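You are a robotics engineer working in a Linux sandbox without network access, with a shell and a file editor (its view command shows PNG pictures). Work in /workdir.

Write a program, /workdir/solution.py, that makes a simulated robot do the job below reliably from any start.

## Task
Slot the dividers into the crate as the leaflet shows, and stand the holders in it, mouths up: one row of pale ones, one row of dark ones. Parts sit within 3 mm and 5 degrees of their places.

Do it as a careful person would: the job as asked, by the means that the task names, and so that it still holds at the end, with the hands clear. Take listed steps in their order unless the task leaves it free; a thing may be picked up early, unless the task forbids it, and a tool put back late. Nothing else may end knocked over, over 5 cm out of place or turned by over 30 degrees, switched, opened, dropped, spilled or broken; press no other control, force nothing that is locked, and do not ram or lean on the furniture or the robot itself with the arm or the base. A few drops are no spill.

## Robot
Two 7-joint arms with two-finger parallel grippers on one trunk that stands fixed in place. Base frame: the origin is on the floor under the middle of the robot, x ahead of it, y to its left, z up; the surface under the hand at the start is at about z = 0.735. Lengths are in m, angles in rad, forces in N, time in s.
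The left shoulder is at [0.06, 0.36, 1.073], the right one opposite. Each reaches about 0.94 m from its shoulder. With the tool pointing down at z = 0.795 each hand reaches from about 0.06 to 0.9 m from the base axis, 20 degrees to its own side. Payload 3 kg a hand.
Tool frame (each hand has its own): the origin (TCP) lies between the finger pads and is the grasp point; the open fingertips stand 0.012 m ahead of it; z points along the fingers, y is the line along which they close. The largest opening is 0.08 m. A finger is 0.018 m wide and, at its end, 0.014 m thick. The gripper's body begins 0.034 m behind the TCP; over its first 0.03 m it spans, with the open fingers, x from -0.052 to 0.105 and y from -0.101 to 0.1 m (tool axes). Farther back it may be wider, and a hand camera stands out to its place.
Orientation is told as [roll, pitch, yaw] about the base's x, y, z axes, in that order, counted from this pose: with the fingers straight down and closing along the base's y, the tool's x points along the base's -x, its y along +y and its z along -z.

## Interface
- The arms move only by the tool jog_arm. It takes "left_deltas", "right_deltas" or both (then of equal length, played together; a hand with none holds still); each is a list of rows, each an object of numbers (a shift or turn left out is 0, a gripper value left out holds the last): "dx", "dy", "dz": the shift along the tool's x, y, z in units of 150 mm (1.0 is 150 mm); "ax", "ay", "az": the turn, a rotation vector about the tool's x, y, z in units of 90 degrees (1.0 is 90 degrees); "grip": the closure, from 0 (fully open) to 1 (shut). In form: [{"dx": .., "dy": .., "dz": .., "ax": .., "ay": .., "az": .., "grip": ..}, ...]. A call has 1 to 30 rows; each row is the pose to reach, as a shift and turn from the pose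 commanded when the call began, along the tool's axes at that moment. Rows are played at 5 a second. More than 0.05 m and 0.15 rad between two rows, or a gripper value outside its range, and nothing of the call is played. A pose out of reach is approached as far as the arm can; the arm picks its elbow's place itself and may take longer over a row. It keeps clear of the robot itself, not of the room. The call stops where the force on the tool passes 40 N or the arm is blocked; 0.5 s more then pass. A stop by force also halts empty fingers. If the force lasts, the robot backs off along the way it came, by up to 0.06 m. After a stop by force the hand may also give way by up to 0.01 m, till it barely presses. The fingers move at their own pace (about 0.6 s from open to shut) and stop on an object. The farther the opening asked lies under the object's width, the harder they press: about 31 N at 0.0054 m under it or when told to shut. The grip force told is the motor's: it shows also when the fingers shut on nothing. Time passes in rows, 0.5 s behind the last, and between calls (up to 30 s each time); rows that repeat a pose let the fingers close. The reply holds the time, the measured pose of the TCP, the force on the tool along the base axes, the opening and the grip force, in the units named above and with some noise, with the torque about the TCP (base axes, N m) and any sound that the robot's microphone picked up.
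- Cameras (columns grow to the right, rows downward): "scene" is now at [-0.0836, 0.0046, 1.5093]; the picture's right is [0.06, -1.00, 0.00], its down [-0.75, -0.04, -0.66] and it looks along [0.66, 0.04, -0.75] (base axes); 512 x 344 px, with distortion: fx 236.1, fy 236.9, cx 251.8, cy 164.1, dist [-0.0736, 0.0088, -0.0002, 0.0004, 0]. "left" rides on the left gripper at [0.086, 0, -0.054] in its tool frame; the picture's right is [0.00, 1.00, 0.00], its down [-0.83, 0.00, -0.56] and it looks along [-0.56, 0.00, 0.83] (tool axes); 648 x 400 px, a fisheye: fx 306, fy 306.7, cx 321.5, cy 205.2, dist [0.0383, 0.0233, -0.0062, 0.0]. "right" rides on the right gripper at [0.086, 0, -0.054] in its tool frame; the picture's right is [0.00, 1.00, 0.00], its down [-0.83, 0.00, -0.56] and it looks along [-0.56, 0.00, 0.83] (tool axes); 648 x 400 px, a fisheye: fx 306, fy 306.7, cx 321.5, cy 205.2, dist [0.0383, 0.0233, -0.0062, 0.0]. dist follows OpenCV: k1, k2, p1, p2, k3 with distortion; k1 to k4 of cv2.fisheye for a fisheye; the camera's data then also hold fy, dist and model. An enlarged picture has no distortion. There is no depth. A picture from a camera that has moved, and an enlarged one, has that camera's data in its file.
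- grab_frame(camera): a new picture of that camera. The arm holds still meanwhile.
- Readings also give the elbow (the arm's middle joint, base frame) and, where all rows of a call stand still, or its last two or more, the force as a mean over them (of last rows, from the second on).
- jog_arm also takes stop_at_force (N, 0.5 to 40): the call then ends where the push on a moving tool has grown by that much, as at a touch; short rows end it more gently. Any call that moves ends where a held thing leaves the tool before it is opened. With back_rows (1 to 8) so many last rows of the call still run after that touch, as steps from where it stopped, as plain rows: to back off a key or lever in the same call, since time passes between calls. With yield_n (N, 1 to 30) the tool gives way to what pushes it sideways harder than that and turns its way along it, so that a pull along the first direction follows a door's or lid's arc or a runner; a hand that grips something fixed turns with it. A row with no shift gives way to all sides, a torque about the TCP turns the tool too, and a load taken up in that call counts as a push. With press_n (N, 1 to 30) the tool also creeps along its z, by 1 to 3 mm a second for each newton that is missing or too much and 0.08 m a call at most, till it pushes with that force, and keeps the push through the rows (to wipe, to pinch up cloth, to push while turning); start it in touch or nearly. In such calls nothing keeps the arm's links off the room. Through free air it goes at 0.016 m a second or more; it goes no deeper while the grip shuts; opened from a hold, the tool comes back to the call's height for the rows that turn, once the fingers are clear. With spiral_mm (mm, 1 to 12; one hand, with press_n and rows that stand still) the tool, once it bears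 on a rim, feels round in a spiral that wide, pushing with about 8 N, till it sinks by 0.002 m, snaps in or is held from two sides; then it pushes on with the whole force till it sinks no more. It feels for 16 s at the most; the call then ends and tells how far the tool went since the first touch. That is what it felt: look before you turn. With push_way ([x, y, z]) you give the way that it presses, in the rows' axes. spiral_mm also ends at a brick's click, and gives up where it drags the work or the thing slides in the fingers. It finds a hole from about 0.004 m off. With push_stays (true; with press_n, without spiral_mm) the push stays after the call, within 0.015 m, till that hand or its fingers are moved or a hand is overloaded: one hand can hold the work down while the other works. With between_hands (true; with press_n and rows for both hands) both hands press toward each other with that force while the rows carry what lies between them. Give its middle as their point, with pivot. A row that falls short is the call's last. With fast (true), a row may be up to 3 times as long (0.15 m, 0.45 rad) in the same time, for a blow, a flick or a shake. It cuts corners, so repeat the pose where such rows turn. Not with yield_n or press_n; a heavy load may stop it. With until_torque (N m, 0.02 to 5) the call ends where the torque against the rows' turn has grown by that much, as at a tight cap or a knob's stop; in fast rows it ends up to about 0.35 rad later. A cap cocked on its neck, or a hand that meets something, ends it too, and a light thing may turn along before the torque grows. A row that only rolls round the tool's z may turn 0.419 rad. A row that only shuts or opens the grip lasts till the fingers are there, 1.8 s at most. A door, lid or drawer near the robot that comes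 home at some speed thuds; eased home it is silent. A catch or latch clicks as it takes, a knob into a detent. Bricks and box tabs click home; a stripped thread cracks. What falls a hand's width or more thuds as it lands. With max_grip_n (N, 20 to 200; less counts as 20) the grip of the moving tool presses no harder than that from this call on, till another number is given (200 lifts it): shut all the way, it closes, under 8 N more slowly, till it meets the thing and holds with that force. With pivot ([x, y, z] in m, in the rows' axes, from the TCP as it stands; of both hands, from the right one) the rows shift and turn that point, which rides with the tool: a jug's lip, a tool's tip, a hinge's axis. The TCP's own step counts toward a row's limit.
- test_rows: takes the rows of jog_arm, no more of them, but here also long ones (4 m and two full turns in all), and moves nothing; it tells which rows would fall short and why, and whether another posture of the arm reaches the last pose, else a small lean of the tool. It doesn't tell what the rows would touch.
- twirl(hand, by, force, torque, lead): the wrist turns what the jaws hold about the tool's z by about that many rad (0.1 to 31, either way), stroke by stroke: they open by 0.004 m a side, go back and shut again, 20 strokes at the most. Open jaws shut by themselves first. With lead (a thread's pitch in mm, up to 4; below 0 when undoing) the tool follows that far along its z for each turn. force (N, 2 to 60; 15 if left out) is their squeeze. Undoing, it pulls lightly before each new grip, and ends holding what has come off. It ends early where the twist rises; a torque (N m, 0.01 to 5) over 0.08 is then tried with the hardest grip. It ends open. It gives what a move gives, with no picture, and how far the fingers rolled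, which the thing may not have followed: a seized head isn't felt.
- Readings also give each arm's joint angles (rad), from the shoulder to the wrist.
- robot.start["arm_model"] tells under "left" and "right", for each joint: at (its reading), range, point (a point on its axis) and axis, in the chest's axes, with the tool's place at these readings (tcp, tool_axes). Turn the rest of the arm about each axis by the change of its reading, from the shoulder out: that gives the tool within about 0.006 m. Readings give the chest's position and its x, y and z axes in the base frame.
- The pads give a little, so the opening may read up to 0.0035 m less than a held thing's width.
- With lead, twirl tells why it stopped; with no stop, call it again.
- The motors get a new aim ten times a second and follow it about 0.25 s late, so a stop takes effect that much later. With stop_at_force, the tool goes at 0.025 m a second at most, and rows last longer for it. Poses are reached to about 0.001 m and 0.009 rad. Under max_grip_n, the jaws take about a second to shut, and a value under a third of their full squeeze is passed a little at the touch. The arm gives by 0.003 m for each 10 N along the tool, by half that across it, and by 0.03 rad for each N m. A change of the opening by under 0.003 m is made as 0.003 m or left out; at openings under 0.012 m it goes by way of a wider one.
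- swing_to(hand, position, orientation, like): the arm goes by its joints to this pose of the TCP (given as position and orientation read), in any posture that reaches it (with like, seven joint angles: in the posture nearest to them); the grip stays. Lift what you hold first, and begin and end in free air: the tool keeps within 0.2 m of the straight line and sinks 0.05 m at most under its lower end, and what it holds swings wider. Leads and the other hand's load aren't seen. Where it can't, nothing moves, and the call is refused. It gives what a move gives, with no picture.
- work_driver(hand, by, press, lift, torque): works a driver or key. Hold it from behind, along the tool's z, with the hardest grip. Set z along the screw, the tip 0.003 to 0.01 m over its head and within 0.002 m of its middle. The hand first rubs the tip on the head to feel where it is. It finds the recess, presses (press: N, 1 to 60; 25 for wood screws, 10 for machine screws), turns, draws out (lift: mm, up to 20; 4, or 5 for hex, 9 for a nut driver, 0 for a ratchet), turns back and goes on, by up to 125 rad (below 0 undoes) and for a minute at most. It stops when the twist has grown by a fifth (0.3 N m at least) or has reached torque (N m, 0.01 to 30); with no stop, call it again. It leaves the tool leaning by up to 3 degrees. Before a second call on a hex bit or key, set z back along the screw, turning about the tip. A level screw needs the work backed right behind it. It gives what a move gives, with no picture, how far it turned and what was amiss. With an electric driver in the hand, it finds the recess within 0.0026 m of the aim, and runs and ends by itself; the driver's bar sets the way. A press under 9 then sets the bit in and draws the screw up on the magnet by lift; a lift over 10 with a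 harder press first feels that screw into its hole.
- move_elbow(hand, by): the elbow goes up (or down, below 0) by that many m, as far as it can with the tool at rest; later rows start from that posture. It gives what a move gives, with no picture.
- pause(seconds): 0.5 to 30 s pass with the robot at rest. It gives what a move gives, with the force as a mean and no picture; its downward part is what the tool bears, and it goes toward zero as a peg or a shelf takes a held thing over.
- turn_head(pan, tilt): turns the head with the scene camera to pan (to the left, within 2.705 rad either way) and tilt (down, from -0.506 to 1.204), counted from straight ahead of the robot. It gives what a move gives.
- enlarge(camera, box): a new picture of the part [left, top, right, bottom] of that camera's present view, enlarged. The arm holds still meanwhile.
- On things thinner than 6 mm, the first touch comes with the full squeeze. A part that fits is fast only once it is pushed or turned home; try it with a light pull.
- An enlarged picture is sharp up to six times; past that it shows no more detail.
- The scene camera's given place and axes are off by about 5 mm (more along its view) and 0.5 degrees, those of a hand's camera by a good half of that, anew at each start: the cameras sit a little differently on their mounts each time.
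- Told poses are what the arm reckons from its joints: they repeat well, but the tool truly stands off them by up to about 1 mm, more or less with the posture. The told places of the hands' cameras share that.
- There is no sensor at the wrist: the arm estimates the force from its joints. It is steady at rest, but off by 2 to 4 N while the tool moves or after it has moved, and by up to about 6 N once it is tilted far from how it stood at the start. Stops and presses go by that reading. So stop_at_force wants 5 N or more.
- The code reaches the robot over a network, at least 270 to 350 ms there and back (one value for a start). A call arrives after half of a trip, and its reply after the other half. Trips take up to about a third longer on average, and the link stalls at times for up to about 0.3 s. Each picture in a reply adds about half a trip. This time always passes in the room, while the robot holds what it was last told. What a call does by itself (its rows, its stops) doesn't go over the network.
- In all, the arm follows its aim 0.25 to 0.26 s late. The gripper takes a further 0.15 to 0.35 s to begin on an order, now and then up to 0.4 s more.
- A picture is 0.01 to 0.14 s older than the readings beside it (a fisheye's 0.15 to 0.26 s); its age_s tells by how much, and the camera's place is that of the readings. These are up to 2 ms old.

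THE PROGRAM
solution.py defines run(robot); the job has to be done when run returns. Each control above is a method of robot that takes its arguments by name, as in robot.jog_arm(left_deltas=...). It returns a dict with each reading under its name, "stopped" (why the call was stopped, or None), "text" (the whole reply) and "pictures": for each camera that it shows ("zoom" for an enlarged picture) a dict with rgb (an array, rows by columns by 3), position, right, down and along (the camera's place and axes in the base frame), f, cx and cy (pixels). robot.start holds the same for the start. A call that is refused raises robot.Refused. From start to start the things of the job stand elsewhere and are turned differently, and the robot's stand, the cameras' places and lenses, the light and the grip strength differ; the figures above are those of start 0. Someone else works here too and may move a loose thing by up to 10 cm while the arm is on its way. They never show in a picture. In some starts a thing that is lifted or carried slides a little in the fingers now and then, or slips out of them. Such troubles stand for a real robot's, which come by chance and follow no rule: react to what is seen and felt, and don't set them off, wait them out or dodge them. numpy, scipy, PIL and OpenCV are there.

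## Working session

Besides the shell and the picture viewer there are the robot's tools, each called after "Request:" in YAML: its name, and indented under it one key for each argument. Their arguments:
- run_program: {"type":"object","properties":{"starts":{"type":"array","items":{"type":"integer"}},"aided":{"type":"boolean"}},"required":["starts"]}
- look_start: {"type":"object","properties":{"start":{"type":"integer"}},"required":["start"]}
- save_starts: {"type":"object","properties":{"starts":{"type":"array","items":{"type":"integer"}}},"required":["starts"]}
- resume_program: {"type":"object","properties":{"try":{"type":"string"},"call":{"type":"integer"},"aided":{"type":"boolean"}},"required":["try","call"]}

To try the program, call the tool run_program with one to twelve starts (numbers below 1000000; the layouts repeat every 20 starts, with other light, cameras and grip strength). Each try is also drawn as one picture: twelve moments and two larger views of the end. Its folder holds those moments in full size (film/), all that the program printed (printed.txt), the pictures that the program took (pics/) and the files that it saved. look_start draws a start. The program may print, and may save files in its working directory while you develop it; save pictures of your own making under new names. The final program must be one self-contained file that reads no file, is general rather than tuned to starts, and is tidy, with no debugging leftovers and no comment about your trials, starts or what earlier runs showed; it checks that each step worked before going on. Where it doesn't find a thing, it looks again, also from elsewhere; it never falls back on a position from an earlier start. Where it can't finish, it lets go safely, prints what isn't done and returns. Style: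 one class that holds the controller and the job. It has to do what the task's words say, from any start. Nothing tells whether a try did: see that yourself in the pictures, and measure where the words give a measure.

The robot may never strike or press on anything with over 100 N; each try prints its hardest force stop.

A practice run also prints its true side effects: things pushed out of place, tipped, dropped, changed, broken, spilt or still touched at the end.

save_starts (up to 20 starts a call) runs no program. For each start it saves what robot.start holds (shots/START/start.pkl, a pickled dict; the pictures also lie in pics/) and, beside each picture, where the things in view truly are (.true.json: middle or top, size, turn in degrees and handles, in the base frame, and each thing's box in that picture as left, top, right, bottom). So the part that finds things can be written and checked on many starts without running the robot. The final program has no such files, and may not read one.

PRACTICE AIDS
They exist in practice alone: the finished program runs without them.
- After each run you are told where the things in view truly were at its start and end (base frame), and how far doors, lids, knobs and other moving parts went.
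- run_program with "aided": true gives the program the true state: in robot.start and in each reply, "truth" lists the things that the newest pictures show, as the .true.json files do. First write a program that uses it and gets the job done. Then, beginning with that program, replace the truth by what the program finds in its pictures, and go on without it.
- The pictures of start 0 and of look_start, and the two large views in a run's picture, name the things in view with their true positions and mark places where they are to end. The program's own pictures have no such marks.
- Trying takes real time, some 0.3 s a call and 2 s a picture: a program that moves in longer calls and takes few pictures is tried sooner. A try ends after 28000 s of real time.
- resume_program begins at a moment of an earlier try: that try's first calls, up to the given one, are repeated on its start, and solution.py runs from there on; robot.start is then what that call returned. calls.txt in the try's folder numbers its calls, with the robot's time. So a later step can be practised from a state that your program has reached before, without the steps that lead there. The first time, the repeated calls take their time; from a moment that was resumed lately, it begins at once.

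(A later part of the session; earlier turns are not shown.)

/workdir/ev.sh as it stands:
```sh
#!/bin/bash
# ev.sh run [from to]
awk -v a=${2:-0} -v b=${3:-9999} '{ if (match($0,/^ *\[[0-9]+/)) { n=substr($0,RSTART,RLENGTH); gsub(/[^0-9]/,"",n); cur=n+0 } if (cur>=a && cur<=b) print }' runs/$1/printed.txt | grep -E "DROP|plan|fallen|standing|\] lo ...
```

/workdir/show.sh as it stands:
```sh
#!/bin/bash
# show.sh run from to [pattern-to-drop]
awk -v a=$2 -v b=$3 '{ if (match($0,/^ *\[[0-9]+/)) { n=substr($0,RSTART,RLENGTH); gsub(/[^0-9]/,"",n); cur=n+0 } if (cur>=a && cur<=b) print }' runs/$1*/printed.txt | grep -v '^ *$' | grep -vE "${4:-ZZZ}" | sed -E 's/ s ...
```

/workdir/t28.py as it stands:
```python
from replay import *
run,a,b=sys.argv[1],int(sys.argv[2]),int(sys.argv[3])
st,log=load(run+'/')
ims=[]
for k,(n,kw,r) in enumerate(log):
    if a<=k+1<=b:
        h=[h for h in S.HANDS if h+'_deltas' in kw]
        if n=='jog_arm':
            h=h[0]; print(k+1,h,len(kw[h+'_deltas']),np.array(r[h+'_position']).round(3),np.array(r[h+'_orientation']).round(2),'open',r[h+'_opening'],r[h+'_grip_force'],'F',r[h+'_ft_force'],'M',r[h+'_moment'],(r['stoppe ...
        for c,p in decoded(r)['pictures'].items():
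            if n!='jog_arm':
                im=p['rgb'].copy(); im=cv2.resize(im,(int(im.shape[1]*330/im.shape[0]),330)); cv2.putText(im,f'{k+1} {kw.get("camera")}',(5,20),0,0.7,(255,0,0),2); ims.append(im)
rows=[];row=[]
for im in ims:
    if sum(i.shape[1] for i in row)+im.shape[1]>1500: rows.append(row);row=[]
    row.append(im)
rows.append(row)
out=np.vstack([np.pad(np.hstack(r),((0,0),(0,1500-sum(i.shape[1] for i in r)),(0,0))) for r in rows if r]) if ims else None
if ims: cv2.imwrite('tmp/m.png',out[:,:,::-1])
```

```bash
cd /workdir && for s in 9 12; do echo "=== $s"; W=125 ./ev.sh 018_start$s | grep -vE "\] drag m|set down"; done
```

```text
=== 9
[46] DROP m[428,1.7,929.1]
[47] lost long(0.428,0.001,0.910 y92.4 l0.2 t90) 0.0000
[69] fallen long(0.406,-0.001,0.808 y90 l89.7 t90) fit[s0.79 n1095]
[71] plan long(0.406,-0.001,0.808 y90 l89.7 t90) right 4.7 grip[[110,-3,29] z[0,1,0] w58 sk0 taker0]
[142] DROP m[479.7,-173.1,930.3]
[143] lost short(0.475,-0.154,0.910 y102.4 l0.3 t90) 0.0000
[165] fallen short(0.511,-0.217,0.784 y89 l90.6 t90) fit[s0.78 n566]
[166] plan short(0.511,-0.217,0.784 y89 l90.6 t90) left 9.1 grip[[74,10,29] z[-0.3,-0.96,0] w58 sk0 taker-0.02]
   [242] TEXT ['heard: thud','stop 6 (right hand): the held thing left the tool']
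[243] lost short(0.489,-0.305,0.910 y179.5 l0.4 t90) 0.0000
[265] fallen short(0.495,-0.303,0.764 y158.8 l90.1 t90) fit[s0.87 n462]
[267] plan short(0.495,-0.303,0.764 y158.8 l90.1 t90) right 10.3 grip[[20,8,29] z[0,-1,0] w58 sk0 taker-0.056]
[308] fallen short(0.470,0.410,0.738 y-6.6 l89.9 t90) fit[s0.84 n753]
[364] plan short(0.470,0.410,0.738 y-6.6 l89.9 t90) left 5.2 None
   [370] TEXT ['stop 6 (left hand): force at 40 N 
[370] dragged m[-0.5,-75.7,-0.3,0,0,-3.7]
[391] fallen short(0.472,0.424,0.738 y-9.2 l90.1 t90) fit[s0.81 n801]
[393] plan short(0.472,0.424,0.738 y-9.2 l90.1 t90) left 3.8 None
   [398] TEXT ['stop 24 (left hand): force at 40 N 
[399] dragged m[-0.7,-0.2,-0.1,-0,2,3.7]
[420] fallen short(0.482,0.495,0.738 y-9.3 l90.2 t90) fit[s0.82 n878]
[422] plan short(0.482,0.495,0.738 y-9.3 l90.2 t90) left 11 grip[[20,-10,29] z[0,1,0] w58 sk0 taker-0.056]
   [488] TEXT ['heard: thud']
[489] DROP m[434.8,-411.8,982.1]
[490] lost pale(0.417,-0.386,0.941 y35 l0.2 t0) 0.0000
[502] standing pale(0.406,-0.430,0.794 y26.2 l0 t0)
[535] DROP m[441.7,172.1,982.2]
[536] lost pale(0.410,0.171,0.941 y91.4 l0.1 t0) 0.0000
[558] fallen pale(0.234,0.303,0.767 y120.9 l86.9 t87) fit[s0.80 n557]
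   [564] TEXT ["right hand oor: row 2 (row 2: the arm would meet the robot's body; short by 0.013 m and 0 rad)"]
   [565] TEXT ["right hand oor: row 2 (row 2: the arm would meet the robot's body; short by 0.004 m and 0 rad)"]
[577] standing pale(0.285,-0.372,0.794 y45.2 l0 t0)
[647] plan pale(0.235,0.303,0.767 y112.4 l87.2 t87) left 9.1 grip[[10,0,25] z[-0.91,0,0.42] w60 sk0]
[665] plan pale(0.365,0.467,0.767 y7.5 l86.9 t87) left 8.1 grip[[7,0,60] z[-1,0,-0] w64 sk0]
[683] plan pale(0.424,0.409,0.767 y-1.4 l87 t87) left 8.1 grip[[7,0,60] z[-1,0,-0] w64 sk0]
[701] plan pale(0.424,0.408,0.767 y-1.1 l86.7 t87) left 8.1 grip[[7,0,60] z[-1,0,-0] w64 sk0]
[719] plan pale(0.424,0.409,0.767 y-2.4 l87.3 t87) left 8.1 grip[[7,0,60] z[-1,0,-0] w64 sk0]
[737] plan pale(0.424,0.408,0.767 y0.8 l86.6 t87) left 3.6 grip[[14,0,95] z[-0.91,0,-0.42] w67 sk0]
   [738] TEXT ['left hand oor: row 10 (row 10: joint 4 at its end; short by 0.01 m and 0.052 rad)']
[740] plan pale(0.424,0.408,0.767 y0.8 l86.6 t87) left 8.1 grip[[7,0,60] z[-1,0,-0] w64 sk0]
[759] plan pale(0.424,0.409,0.767 y2.1 l86.6 t87) left 8.1 grip[[7,0,60] z[-1,0,-0] w64 sk0]
   [766] TEXT ['stop 8 (left hand): the held thing left the tool']
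[766] lost pale(0.424,0.408,0.818 y3.3 l86.8 t87) 0.0545
[788] fallen pale(0.419,0.403,0.767 y177.1 l87.1 t87) fit[s0.71 n918]
[790] plan pale(0.419,0.403,0.767 y177.1 l87.1 t87) left 8.1 grip[[7,0,60] z[-1,0,-0] w64 sk0]
[808] plan pale(0.423,0.408,0.767 y0.9 l87.3 t87) left 8.1 grip[[7,0,60] z[-1,0,-0] w64 sk0]
[845] fallen pale(0.424,0.401,0.766 y175.6 l87 t87) fit[s0.72 n920]
[847] plan pale(0.424,0.401,0.766 y175.6 l87 t87) left 8.1 grip[[7,0,60] z[-1,0,-0] w64 sk0]
   [855] TEXT ['heard: thud','stop 7 (left hand): the held thing left the tool']
[855] lost pale(0.424,0.402,0.912 y-6.8 l87.3 t87) 0.0251
[876] fallen pale(0.356,0.406,0.767 y-165.5 l86.9 t87) fit[s0.76 n779]
[888] plan pale(0.356,0.406,0.767 y-165.5 l86.9 t87) left 8.2 grip[[7,0,60] z[-1,0,-0] w64 sk0]
[906] plan pale(0.424,0.408,0.767 y2.4 l87.1 t87) left 8.1 grip[[7,0,60] z[-1,0,-0] w64 sk0]
[942] fallen pale(0.393,0.410,0.766 y174.2 l87 t87) fit[s0.74 n897]
[944] plan pale(0.393,0.410,0.766 y174.2 l87 t87) left 8.1 grip[[7,0,60] z[-1,0,-0] w64 sk0]
[963] plan pale(0.424,0.409,0.767 y1.2 l86.3 t87) left 8.1 grip[[7,0,60] z[-1,0,-0] w64 sk0]
[982] plan pale(0.423,0.408,0.766 y1.8 l86.3 t87) left 8.1 grip[[7,0,60] z[-1,0,-0] w64 sk0]
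DEV CAP
real 4502 cpu 761 calls 998
=== 12
[46] DROP m[525.7,-0.9,929.5]
[47] lost long(0.526,-0.001,0.910 y89.9 l0.2 t90) 0.0000
[69] fallen long(0.511,-0.000,0.810 y89.8 l90 t90) fit[s0.81 n1031]
[71] plan long(0.511,-0.000,0.810 y89.8 l90 t90) right 6.7 grip[[80,-10,29] z[0,1,0] w58 sk0 taker0]
[76] plan long(0.511,0.001,0.808 y89.8 l90.4 t90) left 7.9 grip[[80,12,29] z[0,-1,0] w58 sk0 taker0]
[81] plan long(0.511,0.001,0.808 y89.8 l90.3 t90) right 8.2 grip[[110,-12,29] z[0,1,0] w58 sk0 taker0]
[141] DROP m[566,-150.4,929.2]
[142] lost short(0.571,-0.131,0.909 y76 l0.3 t68) 0.0000
[165] fallen short(0.566,-0.106,0.797 y-136.1 l67.1 t68) fit[s0.79 n482]
[167] plan short(0.566,-0.106,0.797 y-136.1 l67.1 t68) right 10.3 grip[[-45,0,49] z[0,0,-1] w6 sk-0.75]
[172] plan short(0.567,-0.106,0.795 y-136.2 l67.3 t68) left 13.3 grip[[-56,0,49] z[0,0,-1] w6 sk-0.75]
   [306] TEXT ['heard: thud,thud,thud']
[307] DROP m[406.8,-359.1,980.7]
[308] lost pale(0.384,-0.381,0.939 y134.8 l0.4 t0) 0.0000
[415] fallen pale(0.778,0.010,0.890 y-131.1 l68 t0) fit[s0.62 n127]
[417] plan pale(0.778,0.010,0.890 y-131.1 l68 t0) right 2.8 grip[[0,-31,100] z[0,0.05,-1] w5 sk0]
Not done. Still to be put into the crate: {'long': 0,'short': 0,'pale': 4,'dark': 4}
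real 3618 cpu 1043 calls 528
```

```bash
cd /workdir && for s in 18 21; do echo "=== $s"; W=125 ./ev.sh 018_start$s | grep -vE "\] drag m|set down" | head -48; done
```

```text
=== 18
[46] DROP m[502.1,107.6,930]
[47] lost long(0.502,0.108,0.910 y-86.6 l0.2 t90) 0.0000
[69] fallen long(0.495,0.112,0.777 y94.1 l90.1 t90) fit[s0.82 n1353]
[71] plan long(0.495,0.112,0.777 y94.1 l90.1 t90) left 3.7 grip[[110,3,29] z[0,-1,0] w58 sk0 taker0]
[129] DROP m[519.8,-33.3,929.8]
[130] lost short(0.540,-0.032,0.910 y2.3 l0.1 t4) 0.0000
[153] fallen short(0.540,-0.153,0.764 y-17.1 l89.8 t90) fit[s0.83 n516]
[155] plan short(0.540,-0.153,0.764 y-17.1 l89.8 t90) right 7.1 grip[[60,-7,30] z[0,1,-0.06] w58 sk0 taker-0.045]
   [224] TEXT ['stop 8 (right hand): the held thing left the tool']
[224] lost short(0.592,-0.214,0.827 y-0.2 l0.2 t76) 0.0000
[245] fallen short(0.589,-0.186,0.764 y179.7 l89.7 t90) fit[s0.84 n618]
[265] plan short(0.589,-0.186,0.764 y179.7 l89.7 t90) right 7.2 grip[[70,1,28] z[0,-1,0.06] w58 sk0 taker-0.045]
   [360] TEXT ['heard: thud']
[361] DROP m[478,359.6,979.9]
[362] lost pale(0.461,0.333,0.940 y147.9 l0.2 t0) 0.0000
[373] standing pale(0.450,0.352,0.794 y65.7 l0 t0)
   [408] TEXT ['heard: thud']
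[409] DROP m[486.6,412.5,981.2]
[410] lost pale(0.516,0.424,0.940 y-68.4 l0.2 t87) 0.0000
[431] fallen pale(0.404,0.452,0.766 y-152.4 l86.9 t87) fit[s0.75 n704]
[441] plan pale(0.404,0.452,0.766 y-152.4 l86.9 t87) left 8.3 grip[[7,0,88] z[-1,0,-0] w66 sk0]
[467] plan pale(0.382,0.399,0.766 y1.4 l87.1 t87) left 8.1 grip[[7,0,30] z[-1,0,-0] w61 sk0]
[493] plan pale(0.381,0.399,0.766 y-1.1 l87.2 t87) left 8.1 grip[[7,0,30] z[-1,0,-0] w61 sk0]
[519] plan pale(0.382,0.399,0.766 y0 l87 t87) left 8.1 grip[[7,0,30] z[-1,0,-0] w61 sk0]
[542] plan pale(0.381,0.398,0.766 y1.9 l87.4 t87) left 8.1 grip[[7,0,30] z[-1,0,-0] w61 sk0]
[579] fallen pale(0.383,0.406,0.766 y174.5 l87.1 t87) fit[s0.72 n920]
[581] plan pale(0.383,0.406,0.766 y174.5 l87.1 t87) left 8.2 grip[[7,0,60] z[-1,0,-0] w64 sk0]
[604] plan pale(0.382,0.400,0.766 y-0.3 l87.2 t87) left 8.1 grip[[7,0,30] z[-1,0,-0] w61 sk0]
[627] plan pale(0.382,0.399,0.766 y0.9 l87.6 t87) left 8.1 grip[[7,0,30] z[-1,0,-0] w61 sk0]
[650] plan pale(0.381,0.399,0.766 y2.9 l87.7 t87) left 8.1 grip[[7,0,30] z[-1,0,-0] w61 sk0]
[677] plan pale(0.381,0.398,0.766 y0.1 l86.2 t87) left 8.1 grip[[7,0,30] z[-1,0,-0] w61 sk0]
[700] plan pale(0.382,0.400,0.766 y6 l87 t87) left 8.1 grip[[7,0,30] z[-1,0,-0] w61 sk0]
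[724] plan pale(0.382,0.400,0.766 y0.9 l87 t87) left 8.1 grip[[7,0,30] z[-1,0,-0] w61 sk0]
[747] plan pale(0.382,0.399,0.766 y5.8 l87.8 t87) left 8.1 grip[[7,0,30] z[-1,0,-0] w61 sk0]
[771] plan pale(0.382,0.399,0.766 y-2.5 l87 t87) left 8.1 grip[[7,0,30] z[-1,0,-0] w61 sk0]
[797] plan pale(0.381,0.400,0.766 y-13.3 l87.8 t87) left 8.1 grip[[7,0,30] z[-1,0,-0] w61 sk0]
[820] plan pale(0.381,0.400,0.766 y-2.8 l87 t87) left 8.1 grip[[7,0,30] z[-1,0,-0] w61 sk0]
[846] plan pale(0.381,0.398,0.766 y3.7 l87.7 t87) left 8.1 grip[[7,0,30] z[-1,0,-0] w61 sk0]
[872] plan pale(0.382,0.399,0.766 y-1.4 l86.9 t87) left 8.1 grip[[7,0,30] z[-1,0,-0] w61 sk0]
[898] plan pale(0.381,0.399,0.766 y-2.7 l86.9 t87) left 8.1 grip[[7,0,30] z[-1,0,-0] w61 sk0]
[922] plan pale(0.382,0.399,0.766 y0.9 l88.2 t87) left 8.1 grip[[7,0,30] z[-1,0,-0] w61 sk0]
[949] plan pale(0.381,0.399,0.767 y-4 l87 t87) left 8.1 grip[[7,0,30] z[-1,0,-0] w61 sk0]
[975] plan pale(0.382,0.399,0.766 y-3.5 l87.2 t87) left 8.1 grip[[7,0,30] z[-1,0,-0] w61 sk0]
[999] plan pale(0.381,0.399,0.766 y-2.5 l86.4 t87) left 8.1 grip[[7,0,30] z[-1,0,-0] w61 sk0]
[1024] plan pale(0.381,0.399,0.767 y-0.3 l88 t87) left 8.1 grip[[7,0,30] z[-1,0,-0] w61 sk0]
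[1051] plan pale(0.382,0.398,0.766 y-2.1 l86.4 t87) left 8.1 grip[[7,0,30] z[-1,0,-0] w61 sk0]
[1074] plan pale(0.382,0.400,0.766 y0.5 l87.1 t87) left 8.1 grip[[7,0,30] z[-1,0,-0] w61 sk0]
[1098] plan pale(0.382,0.399,0.766 y-0.3 l86.3 t87) left 8.1 grip[[7,0,30] z[-1,0,-0] w61 sk0]
=== 21
   [44] TEXT ['stop 6 (left hand): the held thing left the tool']
[44] lost long(0.385,0.101,0.816 y-89.9 l0.3 t0) 0.0000
[55] standing long(0.385,0.100,0.772 y90 l0 t0)
   [97] TEXT ['heard: thud']
[98] DROP m[548.5,-72.7,930.3]
[99] lost short(0.568,-0.070,0.910 y6.7 l0.1 t0) 0.0000
[121] fallen short(0.581,-0.085,0.739 y-171 l89.9 t90) fit[s0.81 n551]
[203] plan short(0.581,-0.085,0.739 y-171 l89.9 t90) left 6.5 None
[209] dragged m[-2.8,2.9,-3.6,-5,-1,0]
[231] fallen short(0.512,-0.097,0.739 y-171.3 l90 t90) fit[s0.73 n603]
[233] plan short(0.512,-0.097,0.739 y-171.3 l90 t90) right 7.4 grip[[64,10,29] z[-0.3,-0.96,0] w58 sk0 taker-0.02]
[237] plan short(0.513,-0.097,0.737 y-171.6 l90 t90) right 8.5 grip[[70,10,29] z[0,-1,0] w58 sk0 taker-0.02]
   [297] TEXT ['heard: thud']
[298] DROP m[514.3,307.1,981.1]
[299] lost pale(0.485,0.296,0.940 y110.6 l0.4 t0) 0.0000
[310] standing pale(0.456,0.327,0.794 y24.5 l0 t0)
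[346] DROP m[552.7,346.9,981.7]
[347] lost pale(0.581,0.361,0.940 y-63.7 l0.3 t0) 0.0000
[368] fallen pale(0.622,0.520,0.766 y63.1 l86.9 t87) fit[s0.80 n646]
[370] plan pale(0.622,0.520,0.766 y63.1 l86.9 t87) left 3.6 grip[[9,0,101] z[-0.57,0,-0.82] w68 sk0]
   [500] TEXT ['heard: thud']
[501] DROP m[395.9,441.5,980]
[502] lost dark(0.415,0.466,0.939 y-37.1 l0.5 t0) 0.0000
[513] standing dark(0.396,0.541,0.794 y65.2 l0 t0)
[582] standing dark(0.636,0.451,0.794 y21 l0 t0)
Done: the dividers and both rows of holders are in the crate.
real 2971 cpu 324 calls 713
```

```bash
cd /workdir && W=170 ./show.sh 018_start9/ 267 290 "fits |TRUTH" ; python3 t28.py 018_start9 268 286 | cut -c1-150
```

```text
268 right 16 [ 0.477 -0.295  0.882] [-0.    0.   -0.37] open 0.0671 0.0 F [-0.2, 1.7, 0.0] M [-0.13, -0.09, 0.37] 
271 right 4 [ 0.478 -0.296  0.872] [-0.    0.   -0.37] open 0.0671 0.1 F [0.1, -0.2, 1.0] M [0.12, 0.09, 0.32] 
272 right 23 [ 0.477 -0.296  0.771] [ 0.   -0.   -0.37] open 0.0671 0.1 F [0.1, 0.0, 0.5] M [-0.05, 0.06, 0.21] 
273 right 3 [ 0.477 -0.296  0.771] [ 0.   -0.   -0.37] open 0.0568 36.4 F [0.2, 0.0, 0.5] M [-0.04, 0.06, 0.22] 
274 right 8 [ 0.478 -0.296  0.832] [ 0.   -0.   -0.37] open 0.0568 35.7 F [-0.1, 1.2, -1.2] M [-0.11, 0.07, -0.01] 
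275 right 20 [ 0.442 -0.01   1.027] [ 0.79 -0.    0.  ] open 0.0568 35.5 F [-3.5, -1.1, -0.2] M [-0.02, -0.14, -0.07] 
279 left 17 [0.44 0.5  1.12] [ 0.   0.  -0.3] open 0.0668 0.0 F [-1.5, -0.4, -1.6] M [0.17, -0.24, -0.09] 
280 right 20 [0.464 0.388 0.909] [ 0.78 -0.    0.  ] open 0.0568 35.8 F [-2.5, -0.8, 0.6] M [-0.01, 0.01, 0.02] 
284 right 4 [0.464 0.388 0.909] [ 0.78 -0.    0.  ] open 0.0568 35.7 F [-2.5, -0.8, 0.7] M [-0.02, 0.02, 0.03] 
285 right 30 [0.464 0.39  0.883] [ 0.78 -0.01  0.  ] open 0.0568 36.2 F [-3.8, -1.4, -0.7] M [0.26, -0.14, 0.04] stopped in row 9 (right hand): the fo
286 right 3 [0.464 0.389 0.883] [ 0.78 -0.01  0.  ] open 0.0668 0.1 F [-2.9, 0.7, 1.3] M [-0.14, -0.08, 0.05] awk: fatal: cannot open file `runs/018_start9/*/printed.txt' for reading: No such file or directory
```

View /workdir/tmp/m.png

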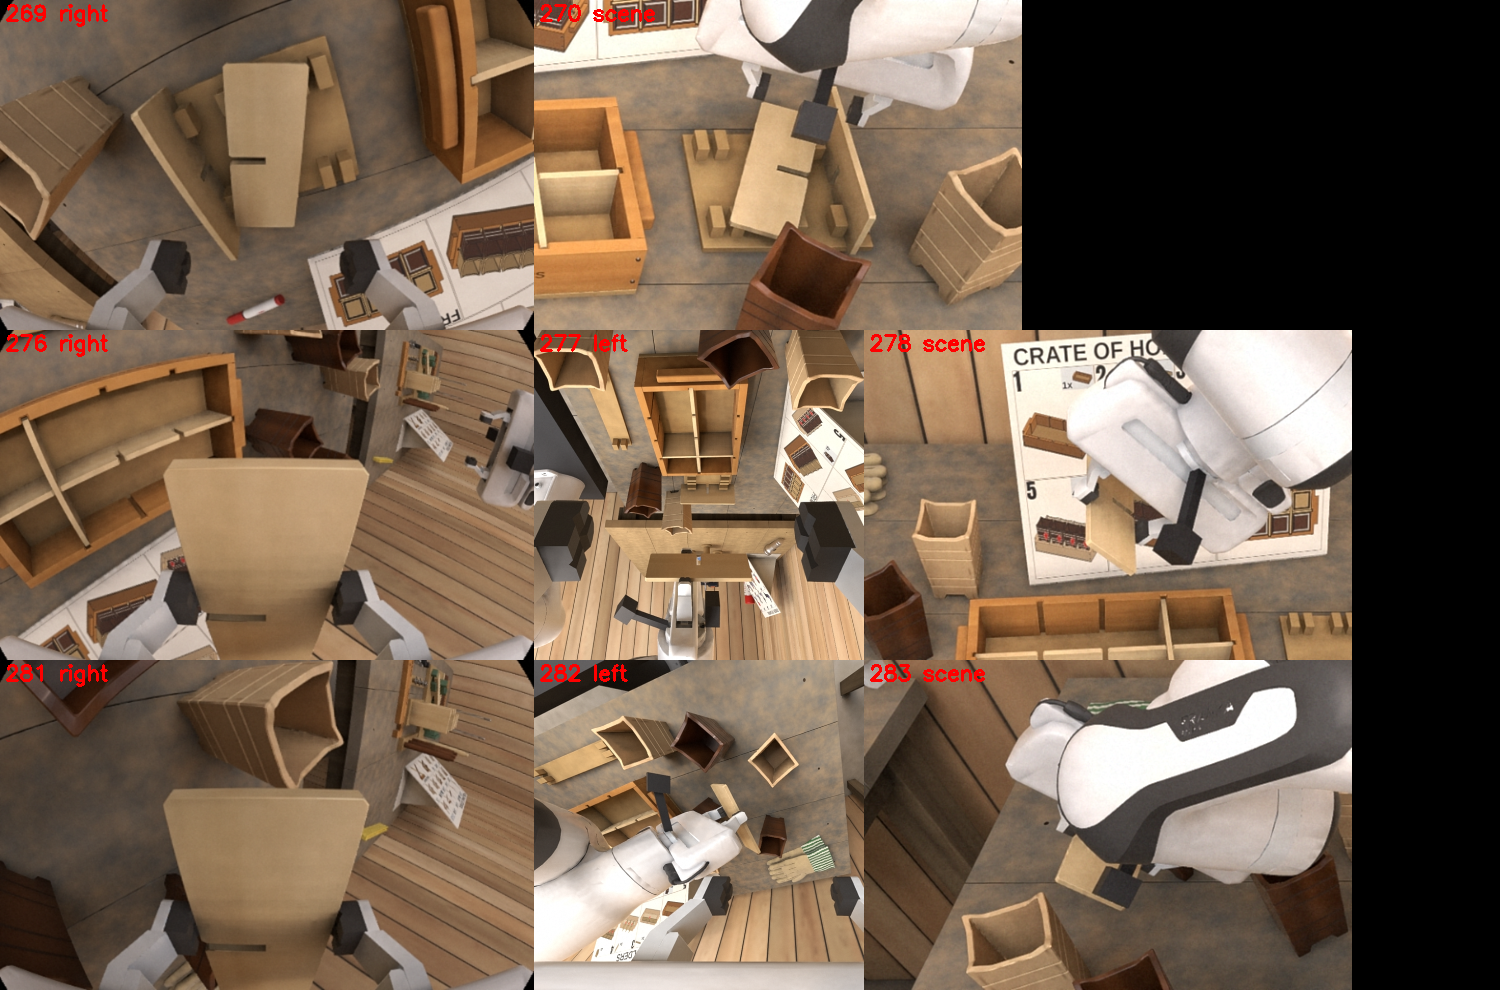

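```bash
cd /workdir && wc -l src/*.py && cat src/a_geom.py
```

```text
   308 src/a_geom.py
   343 src/b_vision.py
  1162 src/c_job.py
    39 src/y_drill.py
    28 src/y_resume.py
    11 src/y_slide.py
    66 src/z_harness.py
  1957 total
"""Slots the dividers into the crate and stands the holders in it.

Things are found by matching their outlines in the pictures, and measured by fitting wire
models to the pictures' edges. Poses are 4 x 4 matrices in the base frame; lengths are in m.
"""
from contextlib import suppress
from functools import lru_cache
from itertools import product
from types import SimpleNamespace as Record

import cv2
import numpy as np
from scipy.spatial.transform import Rotation

TABLE = 0.735
CRATE_X, CRATE_Y, CRATE_H = 0.161, 0.085, 0.070      # half length, half width, height
CRATE_WALL, CRATE_FLOOR = 0.012, 0.008
PITCH, SLOT = 0.076, 0.007                           # spacing of the cells, width of a groove
LONG, SHORT, BOARD_T, BOARD_H = 0.305, 0.153, 0.006, 0.058
RACK_FLOOR = 0.008
MOUTH, FOOT, HOLDER_H = 0.0347, 0.0289, 0.1175       # a holder's half widths and its height
HOLDER_WALL, RIM_SAG = 0.005, 0.0056
TAPER = (MOUTH - FOOT) / HOLDER_H
LEAFLET_X, LEAFLET_Y, LEAFLET_H = 0.21, 0.096, 0.265
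MAX_OPENING, FINGERTIP = 0.08, 0.012
GRAZE = 0.004                                        # floors are taken as so much lower: fingertips may touch them
TOOL_DOWN = np.diag([-1.0, 1.0, -1.0])
UP = np.array([0.0, 0.0, 1.0])
NO_SOLIDS = np.zeros((0, 8, 3))


# ---------------------------------------------------------------------------------- geometry

def frame(position=(0, 0, 0), axes=np.eye(3)):
    pose = np.eye(4)
    pose[:3, :3], pose[:3, 3] = axes, position
    return pose


def turn(vector):
    return cv2.Rodrigues(np.array(vector, float))[0]


def upright(x, y, z, yaw=0.0):
    return frame((x, y, z), turn((0, 0, yaw)))


def turned(x, y, z):
    return frame(axes=turn((x, y, z)))


def twist(values):
    """The pose of three shifts and a rotation vector."""
    return frame(values[:3], turn(values[3:]))


def untwist(pose):
    return np.r_[pose[:3, 3], Rotation.from_matrix(pose[:3, :3]).as_rotvec()]


def inverse(pose):
    return frame(-pose[:3, :3].T @ pose[:3, 3], pose[:3, :3].T)


def carry(pose, points):
    return np.asarray(points, float) @ pose[:3, :3].T + pose[:3, 3]


def heading(pose):
    return np.arctan2(pose[1, 0], pose[0, 0])


def lean(pose):
    return np.arccos(np.clip(pose[2, 2], -1, 1))


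def wrap(angle, period=2 * np.pi):
    return (angle + period / 2) % period - period / 2


def block(x, y, z, x_top=None, y_top=None):
    """The eight corners of a box, or of a prism whose top differs from its bottom."""
    levels = ((x, y, z[0]), (x_top or x, y_top or y, z[1]))
    return np.array([(xs[i], ys[j], level) for xs, ys, level in levels
                     for i in (0, 1) for j in (0, 1)], float)


def faces(solids):
    """Outward normals and offsets of the six faces of each eight-cornered solid."""
    quads = solids[:, [[0, 1, 3, 2], [4, 5, 7, 6], [0, 1, 5, 4],
                       [2, 3, 7, 6], [0, 2, 6, 4], [1, 3, 7, 5]]]
    normals = np.cross(quads[:, :, 2] - quads[:, :, 0], quads[:, :, 3] - quads[:, :, 1])
    normals /= np.linalg.norm(normals, axis=-1, keepdims=True)
    middles = quads.mean(2)
    outward = ((middles - solids.mean(1)[:, None]) * normals).sum(-1)
    normals *= np.sign(outward)[..., None]
    return normals, (normals * middles).sum(-1)


def hidden(points, eye, solids, slack=0.0004):
    """Which points have a solid between them and the eye."""
    result = np.zeros(len(points), bool)
    if not len(solids) or not len(points):
        return result
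    rays = eye - points
    for normals, offsets in zip(*faces(solids)):
        room = (offsets - slack)[:, None] - normals @ points.T
        rate = normals @ rays.T
        reach = room / np.where(np.abs(rate) < 1e-9, 1e-9, rate)
        enter = np.where(rate <= -1e-9, reach, 0).max(0)
        leave = np.where(rate > -1e-9, reach, 1).min(0)
        result |= np.maximum(enter, 0) < np.minimum(leave, 1)
    return result


def distances(points, solids):
    """For each point a lower bound of how far it stays outside the solids, 0.2 at the most."""
    near = ((solids.min(1) < points.max(0) + 0.1) & (solids.max(1) > points.min(0) - 0.1)).all(1)
    result = np.full(len(points), 0.2)
    for normals, offsets in zip(*faces(solids[near])):
        result = np.minimum(result, (normals @ points.T - offsets[:, None]).max(0))
    return result


def skin(solids, step):
    """Points all over the faces of the solids."""
    points = []
    for corners in solids:
        counts = [int(np.linalg.norm(corners[k] - corners[0]) / step) + 2 for k in (4, 2, 1)]
        grid = np.stack(np.meshgrid(*[np.linspace(0, 1, n) for n in counts]), -1).reshape(-1, 3)
        grid = grid[((grid == 0) | (grid == 1)).any(1)]
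        bits = np.array([(k >> 2 & 1, k >> 1 & 1, k & 1) for k in range(8)])
        points.append(np.where(bits, grid[:, None], 1 - grid[:, None]).prod(-1) @ corners)
    return np.vstack(points)


# ------------------------------------------------------------------------------- wire models

def wire_model(lines, solids, hull, step):
    """Samples polylines, given as (corners, is part of the top outline), every `step`."""
    points, ways, spans, top = [], [], [], []
    for corners, is_top in lines:
        corners = np.array(corners, float)
        for a, b in zip(corners[:-1], corners[1:]):
            length = np.linalg.norm(b - a)
            count = max(1, round(length / step))
            points += [a + (b - a) * (k + 0.5) / count for k in range(count)]
            ways += [(b - a) / length] * count
            spans += [length / count] * count
            top += [is_top] * count
    solids, hull = (np.reshape(boxes, (-1, 8, 3)) for boxes in (solids, hull))
    return Record(points=np.array(points), ways=np.array(ways), spans=np.array(spans),
                  top=np.array(top), solids=solids, hull=hull)


def turned_copies(lines, solids, count):
    """The lines and solids, repeated evenly round the z axis."""
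    turns = [upright(0, 0, 0, 2 * np.pi * k / count) for k in range(count)]
    return ([(carry(t, corners), top) for t in turns for corners, top in lines],
            [carry(t, solid) for t in turns for solid in solids])


def crate_model():
    """Origin under the middle, x along the length."""
    x, y, h, floor = CRATE_X, CRATE_Y, CRATE_H, CRATE_FLOOR
    xi, yi, gap = x - CRATE_WALL, y - CRATE_WALL, SLOT / 2 + 0.002
    lines = [([(-x, y, h), (x, y, h), (x, -y, h)], True),
             ([(-x, y, 0), (x, y, 0), (x, -y, 0)], False)]
    lines += [([(x, s * y, 0), (x, s * y, h)], False) for s in (-1, 1)]
    stops = [-xi - gap, -PITCH, 0, PITCH, xi + gap]
    for z in (floor, h):
        lines += [([(a + gap, yi, z), (b - gap, yi, z)], z == h) for a, b in zip(stops, stops[1:])]
        lines += [([(xi, s * gap, z), (xi, s * yi, z)], z == h) for s in (-1, 1)]
    for side in (-SLOT / 2, SLOT / 2):
        lines += [([(g + side, yi, floor + 0.004), (g + side, yi, h - 0.004)], False)
                  for g in stops[1:-1]]
        lines.append(([(xi, side, floor + 0.004), (xi, side, h - 0.004)], False))
    solids = [block((-x, x), (yi, y), (0, h)), block((xi, x), (-y, y), (0, h)),
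              block((0, x), (-y, y), (0, floor)),
              block((x, x + 0.014), (-0.048, 0.048), (h - 0.024, h - 0.008))]
    lines, solids = turned_copies(lines, solids, 2)
    return wire_model(lines, solids, solids, 0.004)


def divider_model(length, slots, slots_up):
    """Origin under the middle, x along the length."""
    x, y, h, gap, bevel = length / 2, BOARD_T / 2, BOARD_H, 0.0033, 0.002
    cut, whole, inner = (h, 0, h - bevel) if slots_up else (0, h, bevel)
    stops = [-x - gap, *slots, x + gap]
    teeth = [(a + gap, b - gap) for a, b in zip(stops, stops[1:])]
    sides = [g + s * gap for g in slots for s in (-1, 1)]
    lines = [([(x, s * y, bevel), (x, s * y, h)], False) for s in (-1, 1)]
    lines.append(([(-x, y, whole), (x, y, whole)], not slots_up))
    lines += [([(a + bevel, y, cut), (b - bevel, y, cut)], slots_up) for a, b in teeth]
    lines += [([(side, y, h / 2), (side, y, inner)], False) for side in sides]
    crossings = [(x, h), (x, bevel)] + [(side, z) for side in sides[1::2] for z in (inner, h / 2)]
    lines += [([(at, t, z) for t in np.linspace(-0.0022, 0.0022, 5)], z == h) for at, z in crossings]
    lines, _ = turned_copies(lines, [], 2)
    solids = [block((-x, x), (-y, y), sorted((whole, h / 2)))]
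    solids += [block(tooth, (-y, y), sorted((h / 2 + 0.01 * (whole - cut), inner))) for tooth in teeth]
    solids += [block((a + bevel, b - bevel), (-y, y), (0, h)) for a, b in teeth]
    return wire_model(lines, solids, [block((-x, x), (-y, y), (0, h))], 0.003)


def half_width(z):
    """Half the outer width of a holder at this height over its foot."""
    return FOOT + TAPER * z


def holder_model():
    """Origin under the middle of the foot, a wall facing along each of x and y."""
    h, low, flat = HOLDER_H, HOLDER_H - RIM_SAG, 0.013
    lines = [([(FOOT, FOOT, 0), (MOUTH, MOUTH, h)], False),
             ([(-FOOT, FOOT, 0), (-0.015, FOOT, 0)], False),
             ([(0.015, FOOT, 0), (FOOT, FOOT, 0)], False),
             ([(-0.012, half_width(0.008), 0.008), (0.012, half_width(0.008), 0.008)], False)]
    for inset in (0, HOLDER_WALL):
        a, b = MOUTH - inset, half_width(low) - inset
        lines.append(([(-a, a, h), (-flat, b, low), (flat, b, low), (a, a, h)], True))
    w = half_width(low)
    solids = [block((-FOOT, FOOT), (FOOT - HOLDER_WALL, FOOT), (0, low),
                    (-w, w), (w - HOLDER_WALL, w))]
    for s in (-1, 1):
        solids.append(block((s * flat, s * w), (w - HOLDER_WALL, w), (low, h),
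                            (s * (MOUTH - 0.003), s * MOUTH), (MOUTH - HOLDER_WALL, MOUTH)))
    lines, solids = turned_copies(lines, solids, 4)
    solids.append(block((-FOOT, FOOT), (-FOOT, FOOT), (0.008, 0.014)))
    hull = [block((-FOOT, FOOT), (-FOOT, FOOT), (0, h), (-MOUTH, MOUTH), (-MOUTH, MOUTH))]
    return wire_model(lines, solids, hull, 0.003)


def leaflet_model():
    """A tent card: origin under its middle, x along the ridge, the printed side toward -y."""
    x, y, h, ridge = LEAFLET_X, LEAFLET_Y, LEAFLET_H, 0.04
    lines = [([(-x, ridge, h), (x, ridge, h)], True), ([(-x, -y, 0), (x, -y, 0)], True)]
    lines += [([(s * x, -y, 0), (s * x, ridge, h)], False) for s in (-1, 1)]
    solids = [block((-x, x), (-y, y), (0, h), (-x, x), (ridge - 0.001, ridge + 0.001))]
    return wire_model(lines, solids, solids, 0.008)


def rack_model(post):
    """A divider's share of its rack, in the divider's frame; `post` is where the posts stand."""
    base = block((-post - 0.022, post + 0.022), (-0.0235, 0.0235), (-RACK_FLOOR, -GRAZE))
    posts = [block((x - 0.012, x + 0.012), (y - 0.0053, y + 0.0053), (0, 0.018))
             for x in (-post, post) for y in (-0.0092, 0.0092)]
    lines = [(corners[[4, 5, 7, 6, 4]], True) for corners in posts]
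    lines += [(base[[0, 1, 3, 2, 0]] + z * UP, False) for z in (0, RACK_FLOOR)]
    return wire_model(lines, [base, *posts], [base, *posts], 0.003)


def pad_model(side):
    """The outline of a finger's dark pad as the hand's camera sees it; origin on its face."""
    x, inner, outer, tip, root = 0.0096, side * 0.0035, side * 0.0087, 0.0082, -0.0058
    corners = [(x, inner, tip), (x, outer, tip), (x, outer, root), (-x, outer, root), (-x, inner, root)]
    return wire_model([(corners, False)], [], [], 0.002)


def hand_solids(opening):
    """Fingers, body, camera and wrist in the tool frame."""
    solids = [block((-0.032, 0.032), (-0.103, 0.103), (-0.110, -0.035)),
              block((-0.053, -0.030), (-0.020, 0.020), (-0.080, -0.036)),
              block((0.068, 0.106), (-0.018, 0.018), (-0.080, -0.036)),
              block((-0.060, 0.075), (-0.100, 0.100), (-0.260, -0.105))]
    for s in (-1, 1):
        pad = (s * opening / 2, s * (opening / 2 + 0.014))
        root = (s * (opening / 2 + 0.008), s * (opening / 2 + 0.027))
        solids += [block((-0.0095, 0.0095), pad, (-0.010, FINGERTIP)),
                   block((-0.011, 0.011), root, (-0.035, -0.010), None, pad)]
    return np.array(solids)


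@lru_cache(None)
def hand_skin(opening):
    solids = hand_solids(opening)
    return np.vstack([skin(solids[:4], 0.015), skin(solids[4:], 0.006)])


def beam(a, b, radius):
    """A square bar from a to b, long enough to cover round ends."""
    way = (b - a) / np.linalg.norm(b - a)
    side = np.cross(way, np.eye(3)[np.abs(way).argmin()])
    side /= np.linalg.norm(side)
    reach = (-radius, np.linalg.norm(b - a) + radius)
    return carry(frame(a, np.c_[side, np.cross(way, side), way]),
                 block((-radius, radius), (-radius, radius), reach))


def middle(model):
    return model.hull.reshape(-1, 3).mean(0)


def joined(model, part, pose):
    """The model with a part fixed to it."""
    return Record(points=np.vstack([model.points, carry(pose, part.points)]),
                  ways=np.vstack([model.ways, part.ways @ pose[:3, :3].T]),
                  spans=np.r_[model.spans, part.spans], top=np.r_[model.top, part.top],
                  solids=np.vstack([model.solids, carry(pose, part.solids)]),
                  hull=np.vstack([model.hull, carry(pose, part.hull)]))


MODELS = {"crate": crate_model(), "leaflet": leaflet_model(),
          "long": divider_model(LONG, (-PITCH, 0, PITCH), True), "long rack": rack_model(0.110),
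          "short": divider_model(SHORT, (0,), False), "short rack": rack_model(0.045),
          "pale": holder_model(), "dark": holder_model()}
PADS = {side: pad_model(side) for side in (-1, 1)}
TABLE_TOP = block((0.1, 1.3), (-1, 1), (TABLE - 0.2, TABLE - GRAZE))
```

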